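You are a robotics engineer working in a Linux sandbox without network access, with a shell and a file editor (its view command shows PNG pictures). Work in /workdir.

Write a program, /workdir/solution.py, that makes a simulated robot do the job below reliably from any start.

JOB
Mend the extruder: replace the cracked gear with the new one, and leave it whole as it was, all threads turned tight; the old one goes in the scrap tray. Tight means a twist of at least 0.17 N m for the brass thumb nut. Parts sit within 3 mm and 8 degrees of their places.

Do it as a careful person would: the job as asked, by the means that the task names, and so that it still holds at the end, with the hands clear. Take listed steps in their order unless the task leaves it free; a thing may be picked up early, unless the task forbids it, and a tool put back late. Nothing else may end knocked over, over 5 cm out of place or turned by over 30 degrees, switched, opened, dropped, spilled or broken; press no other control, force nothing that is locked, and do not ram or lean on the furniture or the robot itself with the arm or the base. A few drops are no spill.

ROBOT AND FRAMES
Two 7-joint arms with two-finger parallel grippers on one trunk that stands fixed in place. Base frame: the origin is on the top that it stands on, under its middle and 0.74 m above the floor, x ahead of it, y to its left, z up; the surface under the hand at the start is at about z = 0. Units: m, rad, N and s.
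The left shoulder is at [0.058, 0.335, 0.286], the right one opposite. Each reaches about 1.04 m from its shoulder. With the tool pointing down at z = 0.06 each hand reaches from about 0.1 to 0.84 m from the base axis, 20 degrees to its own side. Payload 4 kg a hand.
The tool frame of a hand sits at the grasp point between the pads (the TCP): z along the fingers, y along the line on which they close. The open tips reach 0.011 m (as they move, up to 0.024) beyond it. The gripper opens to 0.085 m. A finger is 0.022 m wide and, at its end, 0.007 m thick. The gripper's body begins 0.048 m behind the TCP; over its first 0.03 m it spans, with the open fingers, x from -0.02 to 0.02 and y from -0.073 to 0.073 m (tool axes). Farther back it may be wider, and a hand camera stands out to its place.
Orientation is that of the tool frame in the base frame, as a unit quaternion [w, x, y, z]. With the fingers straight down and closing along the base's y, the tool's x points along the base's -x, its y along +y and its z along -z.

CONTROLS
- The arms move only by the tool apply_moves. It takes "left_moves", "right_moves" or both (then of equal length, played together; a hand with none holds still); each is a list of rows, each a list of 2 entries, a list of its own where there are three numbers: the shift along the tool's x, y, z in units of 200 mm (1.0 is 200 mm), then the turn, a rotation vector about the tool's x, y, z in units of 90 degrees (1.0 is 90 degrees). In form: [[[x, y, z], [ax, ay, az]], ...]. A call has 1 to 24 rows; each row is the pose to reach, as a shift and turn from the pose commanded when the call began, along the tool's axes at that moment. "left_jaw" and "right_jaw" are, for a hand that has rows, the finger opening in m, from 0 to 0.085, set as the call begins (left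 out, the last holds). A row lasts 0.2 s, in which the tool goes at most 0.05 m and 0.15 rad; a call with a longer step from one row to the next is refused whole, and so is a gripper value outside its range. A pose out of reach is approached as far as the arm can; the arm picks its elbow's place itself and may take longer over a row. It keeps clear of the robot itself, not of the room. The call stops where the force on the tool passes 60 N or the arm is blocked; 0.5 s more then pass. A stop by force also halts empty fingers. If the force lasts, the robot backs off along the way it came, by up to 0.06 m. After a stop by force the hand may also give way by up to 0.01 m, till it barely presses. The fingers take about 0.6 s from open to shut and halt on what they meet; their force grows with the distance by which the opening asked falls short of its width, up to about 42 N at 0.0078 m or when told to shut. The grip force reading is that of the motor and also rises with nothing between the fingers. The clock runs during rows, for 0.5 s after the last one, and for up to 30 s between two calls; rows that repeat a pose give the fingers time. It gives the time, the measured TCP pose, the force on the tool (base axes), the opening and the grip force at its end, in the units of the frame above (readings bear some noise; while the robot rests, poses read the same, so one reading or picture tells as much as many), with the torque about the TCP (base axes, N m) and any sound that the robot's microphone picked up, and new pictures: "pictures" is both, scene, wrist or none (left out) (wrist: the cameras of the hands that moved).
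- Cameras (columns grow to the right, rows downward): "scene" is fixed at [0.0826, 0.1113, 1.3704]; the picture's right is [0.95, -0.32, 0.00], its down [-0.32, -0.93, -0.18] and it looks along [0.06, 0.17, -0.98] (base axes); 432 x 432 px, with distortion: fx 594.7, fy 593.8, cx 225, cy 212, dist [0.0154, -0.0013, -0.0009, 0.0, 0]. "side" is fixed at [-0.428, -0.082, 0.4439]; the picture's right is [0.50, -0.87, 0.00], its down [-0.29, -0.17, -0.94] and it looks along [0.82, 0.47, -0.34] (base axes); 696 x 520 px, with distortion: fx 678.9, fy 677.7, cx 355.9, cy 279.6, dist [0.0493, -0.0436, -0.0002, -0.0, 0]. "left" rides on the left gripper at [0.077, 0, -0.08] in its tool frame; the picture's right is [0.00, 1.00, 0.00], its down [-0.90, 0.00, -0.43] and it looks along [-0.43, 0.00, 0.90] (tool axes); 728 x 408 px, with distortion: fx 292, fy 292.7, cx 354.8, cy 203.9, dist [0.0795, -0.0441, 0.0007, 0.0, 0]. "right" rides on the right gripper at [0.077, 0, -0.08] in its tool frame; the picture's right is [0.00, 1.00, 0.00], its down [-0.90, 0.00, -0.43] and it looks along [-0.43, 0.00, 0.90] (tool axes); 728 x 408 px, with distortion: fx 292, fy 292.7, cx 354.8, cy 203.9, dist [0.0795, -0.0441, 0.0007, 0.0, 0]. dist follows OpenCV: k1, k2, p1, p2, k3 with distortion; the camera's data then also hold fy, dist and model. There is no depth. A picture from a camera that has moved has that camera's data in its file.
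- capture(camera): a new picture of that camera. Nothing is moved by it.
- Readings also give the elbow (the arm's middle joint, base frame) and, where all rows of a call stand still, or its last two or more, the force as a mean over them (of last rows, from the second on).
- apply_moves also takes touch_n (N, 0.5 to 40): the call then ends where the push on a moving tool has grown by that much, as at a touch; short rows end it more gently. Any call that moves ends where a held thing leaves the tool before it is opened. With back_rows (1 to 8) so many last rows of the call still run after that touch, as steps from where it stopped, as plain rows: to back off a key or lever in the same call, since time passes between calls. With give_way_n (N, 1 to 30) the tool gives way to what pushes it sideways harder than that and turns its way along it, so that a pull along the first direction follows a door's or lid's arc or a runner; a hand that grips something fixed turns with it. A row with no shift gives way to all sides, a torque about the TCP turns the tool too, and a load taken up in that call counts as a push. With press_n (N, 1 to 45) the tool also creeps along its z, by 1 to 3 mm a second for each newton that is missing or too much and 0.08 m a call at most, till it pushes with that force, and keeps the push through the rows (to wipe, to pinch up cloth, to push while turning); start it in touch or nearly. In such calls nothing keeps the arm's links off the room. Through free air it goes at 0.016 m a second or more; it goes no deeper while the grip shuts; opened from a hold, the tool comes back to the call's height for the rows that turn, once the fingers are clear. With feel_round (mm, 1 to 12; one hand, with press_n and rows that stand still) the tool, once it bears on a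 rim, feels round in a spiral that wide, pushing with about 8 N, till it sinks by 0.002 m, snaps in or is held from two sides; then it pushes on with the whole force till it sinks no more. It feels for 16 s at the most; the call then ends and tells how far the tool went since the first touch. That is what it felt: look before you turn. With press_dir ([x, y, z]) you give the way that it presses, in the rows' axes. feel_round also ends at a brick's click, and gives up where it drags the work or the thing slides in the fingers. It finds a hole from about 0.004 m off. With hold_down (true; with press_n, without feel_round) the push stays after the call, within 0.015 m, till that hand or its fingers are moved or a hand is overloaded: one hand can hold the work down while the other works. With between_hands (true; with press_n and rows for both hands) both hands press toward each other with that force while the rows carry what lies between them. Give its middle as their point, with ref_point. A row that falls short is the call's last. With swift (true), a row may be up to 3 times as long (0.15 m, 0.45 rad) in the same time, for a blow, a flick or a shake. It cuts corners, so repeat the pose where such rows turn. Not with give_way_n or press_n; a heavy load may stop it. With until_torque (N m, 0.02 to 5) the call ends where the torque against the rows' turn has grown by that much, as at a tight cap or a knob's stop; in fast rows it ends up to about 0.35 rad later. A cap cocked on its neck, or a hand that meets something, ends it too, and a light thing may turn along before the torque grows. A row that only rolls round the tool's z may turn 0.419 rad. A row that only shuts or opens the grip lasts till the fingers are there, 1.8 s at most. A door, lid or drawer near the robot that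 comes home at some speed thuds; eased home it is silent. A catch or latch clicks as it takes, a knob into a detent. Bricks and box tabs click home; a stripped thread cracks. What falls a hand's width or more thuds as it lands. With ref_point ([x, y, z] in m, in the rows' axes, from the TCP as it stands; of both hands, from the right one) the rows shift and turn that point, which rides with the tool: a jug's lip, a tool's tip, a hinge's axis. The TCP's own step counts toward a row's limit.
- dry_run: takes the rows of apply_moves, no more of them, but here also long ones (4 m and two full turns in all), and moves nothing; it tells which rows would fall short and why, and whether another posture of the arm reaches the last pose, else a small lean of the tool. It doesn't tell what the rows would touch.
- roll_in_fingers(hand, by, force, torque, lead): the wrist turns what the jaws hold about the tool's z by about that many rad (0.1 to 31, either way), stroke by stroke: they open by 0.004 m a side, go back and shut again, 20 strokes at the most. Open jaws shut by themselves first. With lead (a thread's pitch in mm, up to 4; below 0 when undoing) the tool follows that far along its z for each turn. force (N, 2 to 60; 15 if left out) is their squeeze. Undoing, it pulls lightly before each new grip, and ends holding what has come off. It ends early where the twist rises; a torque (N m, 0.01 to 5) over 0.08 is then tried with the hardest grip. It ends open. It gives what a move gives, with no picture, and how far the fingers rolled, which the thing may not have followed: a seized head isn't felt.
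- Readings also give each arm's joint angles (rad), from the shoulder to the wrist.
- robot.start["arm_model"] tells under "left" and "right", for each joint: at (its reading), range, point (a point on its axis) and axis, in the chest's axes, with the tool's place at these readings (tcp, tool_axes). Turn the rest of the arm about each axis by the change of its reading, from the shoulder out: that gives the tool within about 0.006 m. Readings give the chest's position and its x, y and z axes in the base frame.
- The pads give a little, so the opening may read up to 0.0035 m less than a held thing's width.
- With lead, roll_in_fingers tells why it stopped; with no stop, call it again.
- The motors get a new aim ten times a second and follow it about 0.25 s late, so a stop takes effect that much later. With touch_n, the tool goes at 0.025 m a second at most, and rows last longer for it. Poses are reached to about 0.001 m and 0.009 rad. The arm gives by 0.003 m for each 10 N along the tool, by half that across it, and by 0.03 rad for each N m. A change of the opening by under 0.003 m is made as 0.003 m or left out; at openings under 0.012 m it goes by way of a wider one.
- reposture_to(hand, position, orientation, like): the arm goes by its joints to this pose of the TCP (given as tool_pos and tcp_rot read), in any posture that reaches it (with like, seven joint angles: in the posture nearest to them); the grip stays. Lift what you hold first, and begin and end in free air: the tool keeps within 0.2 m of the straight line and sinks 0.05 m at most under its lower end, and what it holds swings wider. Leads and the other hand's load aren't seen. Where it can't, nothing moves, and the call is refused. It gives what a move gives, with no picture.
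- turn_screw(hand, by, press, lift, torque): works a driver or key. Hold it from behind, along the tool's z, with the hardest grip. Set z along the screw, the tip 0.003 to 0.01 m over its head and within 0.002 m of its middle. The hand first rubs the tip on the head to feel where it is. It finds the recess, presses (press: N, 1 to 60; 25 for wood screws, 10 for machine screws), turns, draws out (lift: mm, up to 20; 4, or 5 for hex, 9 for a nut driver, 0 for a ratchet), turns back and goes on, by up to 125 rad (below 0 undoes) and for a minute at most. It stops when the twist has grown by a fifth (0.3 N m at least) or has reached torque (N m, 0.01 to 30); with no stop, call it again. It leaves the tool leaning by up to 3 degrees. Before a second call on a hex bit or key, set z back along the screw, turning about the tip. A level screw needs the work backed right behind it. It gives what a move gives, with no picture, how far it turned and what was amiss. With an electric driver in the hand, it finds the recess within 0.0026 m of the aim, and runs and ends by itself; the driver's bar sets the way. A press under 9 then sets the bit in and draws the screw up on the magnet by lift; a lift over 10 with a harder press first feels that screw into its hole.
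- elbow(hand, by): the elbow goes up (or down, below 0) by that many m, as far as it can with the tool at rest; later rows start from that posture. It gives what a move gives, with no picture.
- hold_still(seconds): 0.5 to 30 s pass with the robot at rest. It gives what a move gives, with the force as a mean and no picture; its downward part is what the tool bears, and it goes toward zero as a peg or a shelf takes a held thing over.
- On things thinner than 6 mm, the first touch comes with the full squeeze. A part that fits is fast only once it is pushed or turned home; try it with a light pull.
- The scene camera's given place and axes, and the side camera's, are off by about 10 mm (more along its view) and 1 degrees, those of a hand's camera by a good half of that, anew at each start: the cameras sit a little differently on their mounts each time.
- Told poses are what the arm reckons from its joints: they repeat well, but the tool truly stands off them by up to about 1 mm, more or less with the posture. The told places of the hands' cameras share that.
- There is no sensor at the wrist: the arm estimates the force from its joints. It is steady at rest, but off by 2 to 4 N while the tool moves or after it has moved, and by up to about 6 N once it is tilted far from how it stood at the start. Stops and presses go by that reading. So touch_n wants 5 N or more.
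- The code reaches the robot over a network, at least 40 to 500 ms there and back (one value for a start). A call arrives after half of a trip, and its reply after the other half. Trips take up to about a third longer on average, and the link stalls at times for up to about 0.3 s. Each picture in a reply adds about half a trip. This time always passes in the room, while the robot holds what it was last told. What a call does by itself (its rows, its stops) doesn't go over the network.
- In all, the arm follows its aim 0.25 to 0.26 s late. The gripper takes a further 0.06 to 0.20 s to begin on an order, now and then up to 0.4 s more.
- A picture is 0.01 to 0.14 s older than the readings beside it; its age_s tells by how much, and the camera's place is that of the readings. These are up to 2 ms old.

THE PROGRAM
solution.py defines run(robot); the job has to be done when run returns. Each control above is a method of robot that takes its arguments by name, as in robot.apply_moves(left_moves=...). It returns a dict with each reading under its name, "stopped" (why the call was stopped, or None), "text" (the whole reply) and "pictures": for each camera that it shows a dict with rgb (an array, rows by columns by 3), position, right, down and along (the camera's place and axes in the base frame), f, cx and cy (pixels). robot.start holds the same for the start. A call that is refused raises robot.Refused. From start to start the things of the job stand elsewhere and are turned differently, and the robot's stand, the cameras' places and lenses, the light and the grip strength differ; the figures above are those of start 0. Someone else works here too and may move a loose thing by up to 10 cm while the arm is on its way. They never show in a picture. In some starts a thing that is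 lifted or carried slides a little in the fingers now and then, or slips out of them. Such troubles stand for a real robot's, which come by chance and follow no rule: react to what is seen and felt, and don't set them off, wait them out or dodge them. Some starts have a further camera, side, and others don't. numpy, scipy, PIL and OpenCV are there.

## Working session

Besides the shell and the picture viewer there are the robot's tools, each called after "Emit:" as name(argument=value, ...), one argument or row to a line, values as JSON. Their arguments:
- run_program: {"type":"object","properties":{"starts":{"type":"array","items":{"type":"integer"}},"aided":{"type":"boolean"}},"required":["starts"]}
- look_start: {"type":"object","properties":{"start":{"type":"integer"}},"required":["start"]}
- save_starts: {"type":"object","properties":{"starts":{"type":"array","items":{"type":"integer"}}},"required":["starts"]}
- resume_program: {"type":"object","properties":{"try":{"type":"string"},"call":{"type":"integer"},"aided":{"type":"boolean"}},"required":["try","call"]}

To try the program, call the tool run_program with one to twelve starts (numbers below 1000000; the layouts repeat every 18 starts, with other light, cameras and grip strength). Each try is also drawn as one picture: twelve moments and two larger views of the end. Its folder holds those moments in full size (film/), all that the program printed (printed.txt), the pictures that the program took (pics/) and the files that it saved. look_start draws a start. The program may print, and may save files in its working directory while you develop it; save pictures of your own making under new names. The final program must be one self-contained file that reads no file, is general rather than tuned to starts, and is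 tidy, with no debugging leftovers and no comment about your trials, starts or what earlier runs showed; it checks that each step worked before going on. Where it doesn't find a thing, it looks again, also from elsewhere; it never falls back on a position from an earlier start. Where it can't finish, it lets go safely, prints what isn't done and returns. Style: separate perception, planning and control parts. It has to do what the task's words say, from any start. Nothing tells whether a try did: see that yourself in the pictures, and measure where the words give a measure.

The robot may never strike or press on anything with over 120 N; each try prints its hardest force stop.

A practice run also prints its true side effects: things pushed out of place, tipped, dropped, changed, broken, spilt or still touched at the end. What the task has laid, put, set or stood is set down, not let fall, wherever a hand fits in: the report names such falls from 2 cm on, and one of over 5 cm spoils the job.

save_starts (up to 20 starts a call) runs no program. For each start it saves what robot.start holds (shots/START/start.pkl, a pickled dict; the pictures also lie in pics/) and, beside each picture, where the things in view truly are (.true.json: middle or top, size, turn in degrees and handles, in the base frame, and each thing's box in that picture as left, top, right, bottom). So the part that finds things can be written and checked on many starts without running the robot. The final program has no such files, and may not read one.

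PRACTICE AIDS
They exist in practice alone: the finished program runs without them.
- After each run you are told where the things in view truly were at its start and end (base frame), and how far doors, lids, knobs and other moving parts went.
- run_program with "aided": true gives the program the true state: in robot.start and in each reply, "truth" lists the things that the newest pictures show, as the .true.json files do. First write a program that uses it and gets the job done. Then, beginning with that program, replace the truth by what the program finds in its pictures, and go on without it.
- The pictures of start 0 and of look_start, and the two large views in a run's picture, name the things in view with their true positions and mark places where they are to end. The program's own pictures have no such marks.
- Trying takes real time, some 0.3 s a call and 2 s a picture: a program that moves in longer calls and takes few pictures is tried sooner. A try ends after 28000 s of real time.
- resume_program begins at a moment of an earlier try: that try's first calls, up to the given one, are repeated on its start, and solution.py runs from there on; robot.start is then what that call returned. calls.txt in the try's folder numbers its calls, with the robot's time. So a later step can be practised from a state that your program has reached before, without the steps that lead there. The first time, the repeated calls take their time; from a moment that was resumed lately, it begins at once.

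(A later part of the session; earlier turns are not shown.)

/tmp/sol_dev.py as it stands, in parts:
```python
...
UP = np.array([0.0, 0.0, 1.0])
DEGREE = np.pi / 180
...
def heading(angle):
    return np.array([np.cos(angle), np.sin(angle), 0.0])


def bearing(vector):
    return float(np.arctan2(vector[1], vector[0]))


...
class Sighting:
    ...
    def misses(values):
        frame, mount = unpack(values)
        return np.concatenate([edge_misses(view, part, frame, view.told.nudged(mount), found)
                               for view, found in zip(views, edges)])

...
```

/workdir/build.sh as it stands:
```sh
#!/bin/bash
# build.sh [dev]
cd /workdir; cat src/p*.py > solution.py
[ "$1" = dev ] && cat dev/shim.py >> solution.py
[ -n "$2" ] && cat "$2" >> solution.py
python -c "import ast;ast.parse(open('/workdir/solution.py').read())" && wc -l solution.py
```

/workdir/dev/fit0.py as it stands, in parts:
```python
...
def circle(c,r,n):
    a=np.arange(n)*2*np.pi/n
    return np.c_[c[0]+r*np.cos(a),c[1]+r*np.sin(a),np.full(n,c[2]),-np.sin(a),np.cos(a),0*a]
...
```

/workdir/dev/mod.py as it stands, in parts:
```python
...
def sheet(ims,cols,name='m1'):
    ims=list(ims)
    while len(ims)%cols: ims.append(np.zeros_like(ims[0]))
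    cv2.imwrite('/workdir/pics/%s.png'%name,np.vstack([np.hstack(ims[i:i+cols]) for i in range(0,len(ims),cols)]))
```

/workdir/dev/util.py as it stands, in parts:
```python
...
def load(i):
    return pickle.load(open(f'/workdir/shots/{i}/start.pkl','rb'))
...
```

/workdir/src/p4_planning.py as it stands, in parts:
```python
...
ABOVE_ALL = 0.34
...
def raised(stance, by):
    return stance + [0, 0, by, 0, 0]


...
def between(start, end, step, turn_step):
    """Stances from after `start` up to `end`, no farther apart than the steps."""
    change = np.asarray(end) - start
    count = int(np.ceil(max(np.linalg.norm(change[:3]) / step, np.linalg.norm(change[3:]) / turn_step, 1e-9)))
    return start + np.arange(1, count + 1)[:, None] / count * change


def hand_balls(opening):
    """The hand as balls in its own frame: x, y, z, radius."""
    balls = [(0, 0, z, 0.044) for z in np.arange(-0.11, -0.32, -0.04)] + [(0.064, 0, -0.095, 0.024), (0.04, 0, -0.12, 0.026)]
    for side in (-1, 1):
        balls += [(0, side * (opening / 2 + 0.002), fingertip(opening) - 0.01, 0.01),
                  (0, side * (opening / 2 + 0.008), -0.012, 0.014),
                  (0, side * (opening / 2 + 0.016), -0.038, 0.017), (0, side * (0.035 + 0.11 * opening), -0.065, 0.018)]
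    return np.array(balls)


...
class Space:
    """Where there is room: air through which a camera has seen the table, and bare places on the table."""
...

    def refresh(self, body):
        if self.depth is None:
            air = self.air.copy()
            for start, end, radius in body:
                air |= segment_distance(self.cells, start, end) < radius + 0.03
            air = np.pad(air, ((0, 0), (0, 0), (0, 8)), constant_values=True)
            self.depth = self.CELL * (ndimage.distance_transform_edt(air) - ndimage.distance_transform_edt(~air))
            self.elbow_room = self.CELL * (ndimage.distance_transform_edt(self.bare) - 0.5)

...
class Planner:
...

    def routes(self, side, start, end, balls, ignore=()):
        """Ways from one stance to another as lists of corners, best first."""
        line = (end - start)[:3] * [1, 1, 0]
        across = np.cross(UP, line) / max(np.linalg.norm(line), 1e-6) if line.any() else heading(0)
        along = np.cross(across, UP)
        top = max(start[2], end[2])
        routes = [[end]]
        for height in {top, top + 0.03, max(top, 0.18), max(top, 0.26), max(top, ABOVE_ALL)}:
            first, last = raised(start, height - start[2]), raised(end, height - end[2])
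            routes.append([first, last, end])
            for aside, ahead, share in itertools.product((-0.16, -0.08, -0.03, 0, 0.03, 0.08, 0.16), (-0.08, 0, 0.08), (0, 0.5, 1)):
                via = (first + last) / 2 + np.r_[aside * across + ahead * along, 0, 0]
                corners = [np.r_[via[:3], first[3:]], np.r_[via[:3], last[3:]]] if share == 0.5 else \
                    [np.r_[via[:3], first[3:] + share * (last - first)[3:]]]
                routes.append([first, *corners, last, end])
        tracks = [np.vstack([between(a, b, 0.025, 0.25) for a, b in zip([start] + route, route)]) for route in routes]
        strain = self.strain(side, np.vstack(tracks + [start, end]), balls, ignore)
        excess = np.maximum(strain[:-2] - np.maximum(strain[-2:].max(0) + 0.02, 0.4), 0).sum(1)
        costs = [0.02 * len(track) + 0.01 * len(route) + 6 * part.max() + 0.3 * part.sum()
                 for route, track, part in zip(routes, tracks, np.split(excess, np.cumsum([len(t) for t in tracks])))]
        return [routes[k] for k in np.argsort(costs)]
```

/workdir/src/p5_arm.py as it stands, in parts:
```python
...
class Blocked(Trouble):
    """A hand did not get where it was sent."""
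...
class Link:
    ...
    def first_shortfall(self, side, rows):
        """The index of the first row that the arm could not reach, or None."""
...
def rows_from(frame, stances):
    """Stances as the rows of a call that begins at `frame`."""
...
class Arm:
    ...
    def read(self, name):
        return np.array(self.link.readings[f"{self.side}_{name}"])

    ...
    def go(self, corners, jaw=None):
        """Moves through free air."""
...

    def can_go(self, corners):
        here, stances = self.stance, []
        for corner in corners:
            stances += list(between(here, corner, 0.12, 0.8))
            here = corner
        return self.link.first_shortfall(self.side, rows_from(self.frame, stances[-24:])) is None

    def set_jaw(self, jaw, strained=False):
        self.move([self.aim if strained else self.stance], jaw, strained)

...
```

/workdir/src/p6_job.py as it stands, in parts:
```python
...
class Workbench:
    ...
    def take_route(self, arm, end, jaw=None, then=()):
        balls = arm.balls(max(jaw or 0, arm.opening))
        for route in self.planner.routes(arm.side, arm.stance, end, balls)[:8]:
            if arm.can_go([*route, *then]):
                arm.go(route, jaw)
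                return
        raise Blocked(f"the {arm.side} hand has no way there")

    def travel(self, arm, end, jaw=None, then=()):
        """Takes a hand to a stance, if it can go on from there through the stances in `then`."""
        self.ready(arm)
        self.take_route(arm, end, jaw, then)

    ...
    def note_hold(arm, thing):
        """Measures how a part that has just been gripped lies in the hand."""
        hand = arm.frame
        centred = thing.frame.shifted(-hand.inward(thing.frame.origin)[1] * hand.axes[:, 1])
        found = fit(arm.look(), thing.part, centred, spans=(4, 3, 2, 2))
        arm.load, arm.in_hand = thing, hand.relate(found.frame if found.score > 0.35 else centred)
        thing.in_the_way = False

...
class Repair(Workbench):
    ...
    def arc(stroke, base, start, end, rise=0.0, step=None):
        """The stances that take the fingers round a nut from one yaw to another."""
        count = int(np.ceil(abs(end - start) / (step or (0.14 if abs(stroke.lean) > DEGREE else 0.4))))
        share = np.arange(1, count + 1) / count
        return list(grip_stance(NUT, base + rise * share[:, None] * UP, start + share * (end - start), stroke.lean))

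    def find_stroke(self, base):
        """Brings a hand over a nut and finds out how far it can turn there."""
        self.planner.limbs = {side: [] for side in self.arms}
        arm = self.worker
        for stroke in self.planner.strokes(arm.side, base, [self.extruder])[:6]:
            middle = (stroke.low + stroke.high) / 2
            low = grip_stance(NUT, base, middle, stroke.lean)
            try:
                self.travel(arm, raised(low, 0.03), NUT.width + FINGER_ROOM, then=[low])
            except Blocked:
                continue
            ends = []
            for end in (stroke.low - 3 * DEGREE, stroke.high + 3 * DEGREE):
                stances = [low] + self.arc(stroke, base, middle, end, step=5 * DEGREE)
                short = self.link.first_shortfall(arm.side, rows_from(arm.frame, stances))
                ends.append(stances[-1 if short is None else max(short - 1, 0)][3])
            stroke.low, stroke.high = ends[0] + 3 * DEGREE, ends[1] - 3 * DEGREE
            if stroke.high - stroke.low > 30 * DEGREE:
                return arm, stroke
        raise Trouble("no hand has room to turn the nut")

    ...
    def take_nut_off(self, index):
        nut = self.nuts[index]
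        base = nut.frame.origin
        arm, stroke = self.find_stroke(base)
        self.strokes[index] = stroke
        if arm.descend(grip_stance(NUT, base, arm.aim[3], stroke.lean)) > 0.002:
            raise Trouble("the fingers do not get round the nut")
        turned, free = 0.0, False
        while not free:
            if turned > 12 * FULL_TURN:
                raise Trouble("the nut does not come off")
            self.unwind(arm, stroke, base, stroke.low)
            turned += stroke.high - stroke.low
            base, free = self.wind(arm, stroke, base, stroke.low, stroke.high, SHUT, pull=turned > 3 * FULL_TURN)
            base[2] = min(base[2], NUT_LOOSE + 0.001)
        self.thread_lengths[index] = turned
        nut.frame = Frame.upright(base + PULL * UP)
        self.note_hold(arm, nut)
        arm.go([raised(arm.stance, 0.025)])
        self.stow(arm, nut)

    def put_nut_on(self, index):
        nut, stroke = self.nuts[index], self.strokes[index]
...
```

View /workdir/runs/014_start0/film.png

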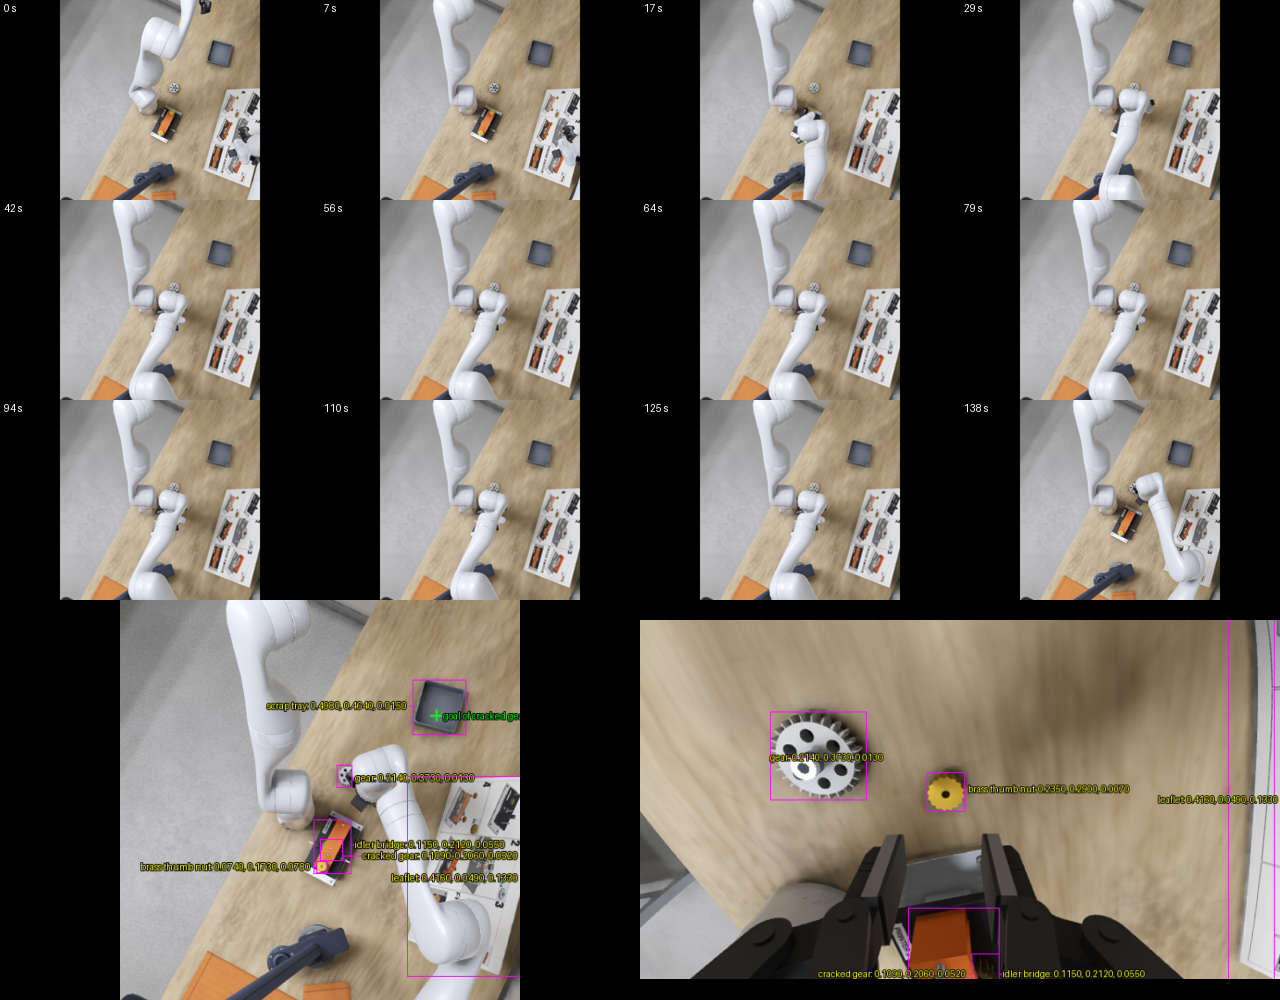

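```bash
cd /workdir && python - <<'EOF'
p='src/p4_planning.py'; s=open(p).read()
old=s[s.index("    def routes(self, side, start, end, balls, ignore=()):"):]
new='''    def routes(self, side, start, end, balls):
        """Ways from one stance to another, best first, each as its corners and as a track of stances."""
        line = (end - start)[:3] * [1, 1, 0]
        along = heading(bearing(line))
        across = np.cross(UP, along)
        lowest = min(start[2], end[2])
        routes = [[end]]
        for height in {start[2], end[2], max(start[2], end[2]) + 0.03, *np.maximum(lowest, (0.18, 0.26, ABOVE_ALL))}:
            first, last = raised(start, height - start[2]), raised(end, height - end[2])
            routes += [[first, last, end], [first, end], [last, end]]
            for aside, ahead, share in itertools.product((-0.16, -0.08, -0.03, 0, 0.03, 0.08, 0.16), (-0.08, 0, 0.08), (0, 0.5, 1)):
                via = (first + last) / 2 + np.r_[aside * across + ahead * along, 0, 0]
                corners = [np.r_[via[:3], first[3:]], np.r_[via[:3], last[3:]]] if share == 0.5 else \\
                    [np.r_[via[:3], first[3:] + share * (last - first)[3:]]]
                routes.append([first, *corners, last, end])
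                if share and abs(start[2] - end[2]) > 0.1:
                    routes += [[first, *corners, end], [*corners, last, end]]
        tracks = [np.vstack([between(a, b, 0.025, 0.25) for a, b in zip([start] + route, route)]) for route in routes]
        strain = self.strain(side, np.vstack(tracks + [start, end]), balls)
        excess = np.maximum(strain[:-2] - np.maximum(strain[-2:].max(0) + 0.02, 0.4), 0).sum(1)
        costs = [0.02 * len(track) + 0.01 * len(route) + 6 * part.max() + 0.3 * part.sum()
                 for route, track, part in zip(routes, tracks, np.split(excess, np.cumsum([len(t) for t in tracks])))]
        return [(routes[k], tracks[k]) for k in np.argsort(costs) if costs[k] < min(costs) + 6]

'''
s=s.replace(old,new)
s=s.replace('''def hand_balls(opening):''','''def passes(track, stance):
    miss = track - stance
    return bool(((np.linalg.norm(miss[:, :3], axis=1) < 0.02) & (np.linalg.norm(miss[:, 3:], axis=1) < 0.2)).any())


def hand_balls(opening):''')
open(p,'w').write(s)

p='src/p5_arm.py'; s=open(p).read()
old=s[s.index("    def can_go(self, corners):"):s.index("    def set_jaw(")]
new='''    def first_miss(self, corners):
        """The first stance on a way that the arm could not reach, or None."""
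        for step in 0.04 * 1.3 ** np.arange(12):
            stances = np.vstack([between(a, b, step, 6 * step) for a, b in zip([self.stance, *corners], corners)])
            if len(stances) <= 24:
                break
        short = self.link.first_shortfall(self.side, rows_from(self.frame, stances))
        return None if short is None else stances[short]

'''
s=s.replace(old,new)
open(p,'w').write(s)

p='src/p6_job.py'; s=open(p).read()
old=s[s.index("        for route in self.planner.routes(arm.side, arm.stance, end, balls)[:8]:"):s.index("    def travel(self")]
new='''        misses = []
        for route, track in self.planner.routes(arm.side, arm.stance, end, balls):
            if any(passes(track, miss) for miss in misses):
                continue
            misses.append(arm.first_miss([*route, *then]))
            if misses[-1] is None:
                arm.go(route, jaw)
                return
            if len(misses) > 8 or any(passes(between(end, stance, 0.01, 0.1), misses[-1]) for stance in then):
                break
        raise Blocked(f"the {arm.side} hand has no way there")

'''
s=s.replace(old,new)
s=s.replace('''        self.note_hold(arm, nut)
        arm.go([raised(arm.stance, 0.025)])
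''','''        self.note_hold(arm, nut)
        base = base + 0.012 * UP
        arm.go(self.arc(stroke, base, stroke.high, (stroke.low + stroke.high) / 2, step=8 * DEGREE))
        arm.go([raised(arm.stance, 0.02)])
''')
s=s.replace('''            ends = []
            for end in (stroke.low - 3 * DEGREE, stroke.high + 3 * DEGREE):
                stances = [low] + self.arc(stroke, base, middle, end, step=5 * DEGREE)
                short = self.link.first_shortfall(arm.side, rows_from(arm.frame, stances))
                ends.append(stances[-1 if short is None else max(short - 1, 0)][3])
            stroke.low, stroke.high = ends[0] + 3 * DEGREE, ends[1] - 3 * DEGREE
''','''            ends = [stroke.low - 3 * DEGREE, stroke.high + 3 * DEGREE]
            for k, lift in itertools.product((0, 1), (0, 0.018)):
                stances = [raised(low, lift)] + self.arc(stroke, base + lift * UP, middle, ends[k], step=5 * DEGREE)
                short = self.link.first_shortfall(arm.side, rows_from(arm.frame, stances))
                ends[k] = stances[-1 if short is None else max(short - 1, 0)][3] + 1e-6
            stroke.low, stroke.high = ends[0] + 3 * DEGREE, ends[1] - 3 * DEGREE
''')
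open(p,'w').write(s)
EOF
cat > dev/t8.py <<'EOF'
from mod import *
run=sys.argv[1]; d=pickle.load(open('/workdir/runs/%s/space.pkl'%run,'rb'))
P=Planner({'left':np.array([.06,.33,.286]),'right':np.array([.06,-.33,.286])})
P.space.air=np.unpackbits(d['air'])[:np.prod(Space.SHAPE)].reshape(Space.SHAPE).astype(bool); P.space.bare=d['bare']; P.space.refresh(P.body)
ims=[]
for k in (0,5,10,15,20,25):
    im=np.zeros(Space.SHAPE[:2]+(3,),np.uint8); im[P.space.depth[:,:,k]>0]=(120,120,120); im[P.space.depth[:,:,k]>0.04]=(200,200,200)
    if k==0: im[P.space.bare]=(120,170,220)
    im=cv2.resize(im[::-1,::-1],None,fx=3,fy=3,interpolation=cv2.INTER_NEAREST)
    for n,o,y,w in d['things']:
        c=(o-Space.LOW)/0.01; cv2.circle(im,(int((Space.SHAPE[1]-c[1]-.5)*3),int((Space.SHAPE[0]-c[0]-.5)*3)),3,(0,0,255),-1)
    ims.append(im)
sheet(ims,3)
EOF
python dev/t8.py 014_start0; ./build.sh dev
```

```text
1787 solution.py
```

View /workdir/pics/m1.png

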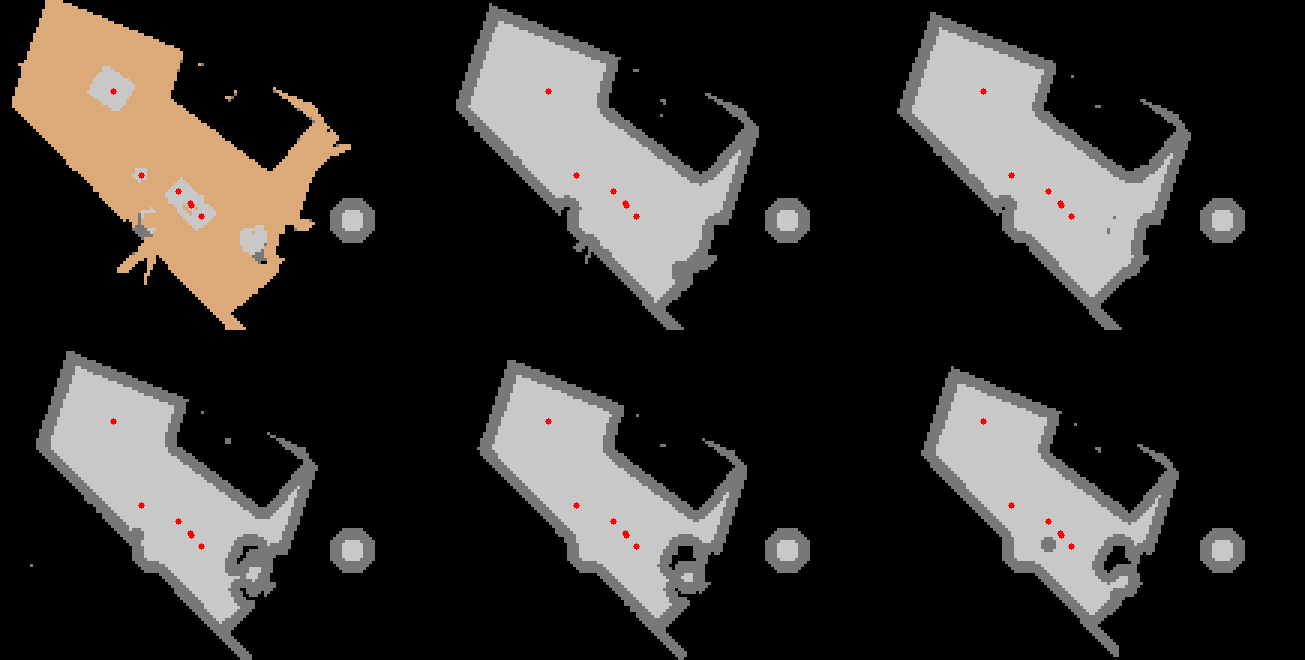

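```bash
cd /workdir && python - <<'EOF'
p='src/p4_planning.py'; s=open(p).read()
s=s.replace('''            air = np.pad(air, ((0, 0), (0, 0), (0, 8)), constant_values=True)
''','''            blobs, _ = ndimage.label(ndimage.binary_opening(~air, np.ones((3, 3, 3))))
            air = ~np.isin(blobs, np.setdiff1d(blobs[:, :, 0], 0))
            air = np.pad(air, ((0, 0), (0, 0), (0, 8)), constant_values=True)
''')
s=s.replace('''    def refresh(self, body):
''','''    def refresh(self, body):
        """Measures the room at each cell. What is unseen counts as an obstacle if it is of some size and stands."""
''')
open(p,'w').write(s)
EOF
python dev/t7.py | cut -c1-120; ./build.sh dev
```

```text
 0 -0.056 foot 0.125 at -120 reach 0.601 .........................B.......BBBBBBBBBBBBBBB.......B....T   0 144
 0 +0.056 foot 0.157 at -173 reach 0.519 ............................................................T   0 196
 1 -0.056 foot 0.140 at -170 reach 0.536 ...........................BBBBBBBBBB.......................T   0 156
 1 +0.056 foot 0.231 at  160 reach 0.454 BBB...............................................BBBBBBBBBBB   0 196
 2 -0.056 foot 0.231 at -161 reach 0.455 UUUUUUUUUUUUUUUUUUUUUUUUUUUUUUUUUUUUUUUUUUUUUUUUUUUUUUUUUUUUT  25 136
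 2 +0.056 foot 0.122 at -154 reach 0.562 .................BBBBBB....BBBBBBBBBBBBBBBB....BBBBBB.......T   0  96
 3 -0.056 foot 0.132 at -153 reach 0.553 ............................BBBBBBBBBBBBBB..................T   0 164
 3 +0.056 foot 0.205 at  168 reach 0.474 ............................................................T   0 196
 4 -0.056 foot 0.126 at -128 reach 0.588 ................................BBBBBBBBBBBBBBB.............T   0 184
 4 +0.056 foot 0.168 at -178 reach 0.507 ............................................................T   0 196
 5 -0.056 foot 0.155 at -109 reach 0.605 .........................................BB.................T   0 196
 5 +0.056 foot 0.161 at -158 reach 0.523 ............................................................T   0 196
 6 -0.056 foot 0.139 at -157 reach 0.544 .............................BBBBBBBBBBB....................T   0 168
 6 +0.056 foot 0.216 at  167 reach 0.464 ....................................................BBBBBBB.T   0 196
 7 -0.056 foot 0.199 at -166 reach 0.482 UUUUUUUUUUUUUUUUUUUUUUUUUUUUUUUUUUUUUUUUUUUUUUUUUUUUUUUUUUUUT  15  64
 7 +0.056 foot 0.087 at -164 reach 0.589 BBBBBBBBBBBBBBBBBBBBBBBBBBBBBBBBBBBBBBBBBBBBBBBBBBBBBBBBBBBBB  15  48
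 8 -0.056 foot 0.131 at -135 reach 0.574 ...............................BBBBBBBBBBBBBB...............T   0 184
 8 +0.056 foot 0.181 at  179 reach 0.494 ............................................................T   0 196
 9 -0.056 foot 0.116 at -136 reach 0.585 .................BBBBBBBBBBB.BBBBBBBBBBBBBBBBBBBBBBBBBBBBB..T   0 100
 9 +0.056 foot 0.168 at  174 reach 0.508 ............................................................T   0 196
10 -0.056 foot 0.136 at -123 reach 0.588 ..................................BBBBBBBBBBBB..............T   0 196
10 +0.056 foot 0.166 at -174 reach 0.510 ............................................................T   0 196
11 -0.056 foot 0.130 at -132 reach 0.579 ................................BBBBBBBBBBBBB...............T   0 184
11 +0.056 foot 0.175 at  180 reach 0.500 UUUUUUUUUUUUUUUUUUUUUUUUUUUUUUUUUUUUUUUUUUUUUUUUUUUUUUUUUUUUT   5 100
12 -0.056 foot 0.126 at -142 reach 0.569 .............................BBBBBBBBBBBBBBB................T   0 172
12 +0.056 foot 0.187 at  173 reach 0.490 ............................................................T   0 196
13 -0.056 foot 0.131 at -155 reach 0.553 ............................BBBBBBBBBBBBB...................T   0 164
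13 +0.056 foot 0.207 at  167 reach 0.472 ............................................................T   0 196
14 -0.056 foot 0.117 at -119 reach 0.608 B....................BBBBBBBBBB.BBBBBBBBBBBBBBBBB..BBBBBBBBBB   0 116
14 +0.056 foot 0.147 at -175 reach 0.528 UUUUUUUUUUUUUUUUUUUUUUUUUUUBBBBBBBBUUUUUUUUUUUUUUUUUUUUUUUUUT  10  36
16 -0.056 foot 0.134 at -147 reach 0.557 ..............................BBBBBBBBBBBB..................T   0 176
16 +0.056 foot 0.201 at  173 reach 0.476 ............................................................T   0 196
17 -0.056 foot 0.150 at -120 reach 0.586 .....................................BBBBBBB................T   0 196
17 +0.056 foot 0.171 at -168 reach 0.507 ............................................................T   0 196
1790 solution.py
```

Emit:
run_program(
  starts=[0],
  aided=true,
)

```text
start 0: the program ran to its end; ended at 779 s after 444 calls; force stops 0; side effects: none; picture: runs/015_start0/film.png
truly, at the start (base frame, m): gear middle [0.214, 0.373, 0.013], turned 35.0 degrees; idler bridge middle [0.115, 0.212, 0.055], turned -137.0 degrees; brass thumb nut middle [0.156, 0.25, 0.078], turned -137.0 degrees; brass thumb nut middle [0.074, 0.173, 0.078], turned -137.0 degrees; cracked gear middle [0.109, 0.206, 0.052], turned -137.0 degrees; tray top [0.498, 0.464, 0.004], turned -125.0 degrees; leaflet middle [0.416, 0.049, 0.133], turned -127.0 degrees; scrap tray middle [0.498, 0.464, 0.015], turned -125.0 degrees
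truly, at the end (base frame, m): gear middle [0.109, 0.206, 0.052], turned -108.0 degrees; idler bridge middle [0.115, 0.212, 0.055], turned -137.0 degrees; brass thumb nut middle [0.174, 0.092, 0.007], turned 49.0 degrees; brass thumb nut middle [0.074, 0.173, 0.079], turned -97.0 degrees; cracked gear middle [0.493, 0.46, 0.017], turned -97.0 degrees; tray top [0.498, 0.464, 0.004], turned -125.0 degrees; leaflet middle [0.416, 0.049, 0.133], turned -127.0 degrees
rque': 0.3} p[0.0736 0.1733 0.0995] y-23.7 l0.0 o0.0237 F[0.2, -1.3, -0.1] T[0.42, 0.01, -0.01] q7 -1.81 STOP stopped in row 5 (right hand): the torque grew by the amount asked; the commanded pose is now the measured one 
#432 t763.7 hold_still held_twist<_ht2<tighten<put_nut_on n0 {'seconds': 0.5} p[0.0736 0.1734 0.0995] y-23.5 l0.0 o0.0237 F[0.4, -1.6, 0.0] T[0.4, 0.0, 0.0] q7 -1.81  
#433 t764.9 r set_jaw<held_twist<_ht2<tighten n1 {'right_jaw': 0.035} p[0.0736 0.1733 0.0995] y-23.5 l0.0 o0.0349 F[0.3, -1.0, -0.7] T[0.24, 0.11, 0.02] q7 -1.81  
#434 t766.0 hold_still held_twist<_ht2<tighten<put_nut_on n0 {'seconds': 0.5} p[0.0736 0.1734 0.0995] y-23.5 l0.0 o0.0349 F[0.3, -1.1, -0.7] T[0.26, 0.11, 0.02] q7 -1.81  
   twist -0.02
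#435 t767.4 r unwind<tighten<put_nut_on n4 {'right_jaw': 0.035} p[0.0744 0.1731 0.0993] y-16.7 l0.0 o0.0349 F[0.2, -0.3, 1.5] T[0.13, -0.13, -0.12] q7 -1.71  
#436 t768.7 r set_jaw<tighten<put_nut_on n1 {'right_jaw': 0.0} p[0.074  0.1733 0.0994] y-16.6 l0.0 o0.0239 F[0.1, -0.1, 0.4] T[0.17, -0.13, -0.26] q7 -1.71  
#437 t769.9 r tighten<put_nut_on n14 {'until_torque': 0.3} p[0.0738 0.1734 0.0996] y-20.6 l0.0 o0.0237 F[-0.9, -0.7, 0.8] T[0.51, -0.35, -0.24] q7 -1.76 STOP stopped in row 3 (right hand): the torque grew by the amount asked; the commanded pose is now the measured one 
#438 t771.0 hold_still held_twist<_ht2<tighten<put_nut_on n0 {'seconds': 0.5} p[0.0738 0.1734 0.0996] y-20.3 l0.0 o0.0237 F[-1.2, -1.2, 2.2] T[0.16, -0.29, -0.09] q7 -1.76  
#439 t771.9 r set_jaw<held_twist<_ht2<tighten n1 {'right_jaw': 0.035} p[0.0737 0.1734 0.0995] y-20.3 l0.0 o0.0349 F[-1.3, -1.0, 0.7] T[0.37, -0.36, 0.01] q7 -1.76  
#440 t773.0 hold_still held_twist<_ht2<tighten<put_nut_on n0 {'seconds': 0.5} p[0.0737 0.1734 0.0996] y-20.3 l0.0 o0.0349 F[-1.3, -0.9, 0.6] T[0.37, -0.36, 0.01] q7 -1.76  
   twist -0.10
   TROUBLE Trouble the nut does not get tight
Stopped while tightening the second nut: the nut does not get tight.
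Not done: tightening the second nut, tightening the first nut.
#441 t773.8 r set_jaw<stand_down n1 {'right_jaw': 0.035} p[0.0737 0.1734 0.0996] y-20.3 l0.0 o0.0349 F[-1.3, -1.0, 0.7] T[0.38, -0.36, 0.01] q7 -1.76  
#442 t775.0 r go<stand_down n2  p[0.0737 0.1737 0.1701] y-20.3 l-0.1 o0.0349 F[0.8, 0.4, -1.0] T[0.14, 0.01, -0.15] q7 -1.78  
#444 t778.5 r go<take_route<retire<stand_down n13  p[0.3774 0.0051 0.338 ] y0.2 l0.2 o0.0349 F[0.3, -1.5, 0.3] T[0.14, -0.08, 0.07] q7 -0.71  
real 959 s, cpu 21 s, calls 444, pictures 36
```

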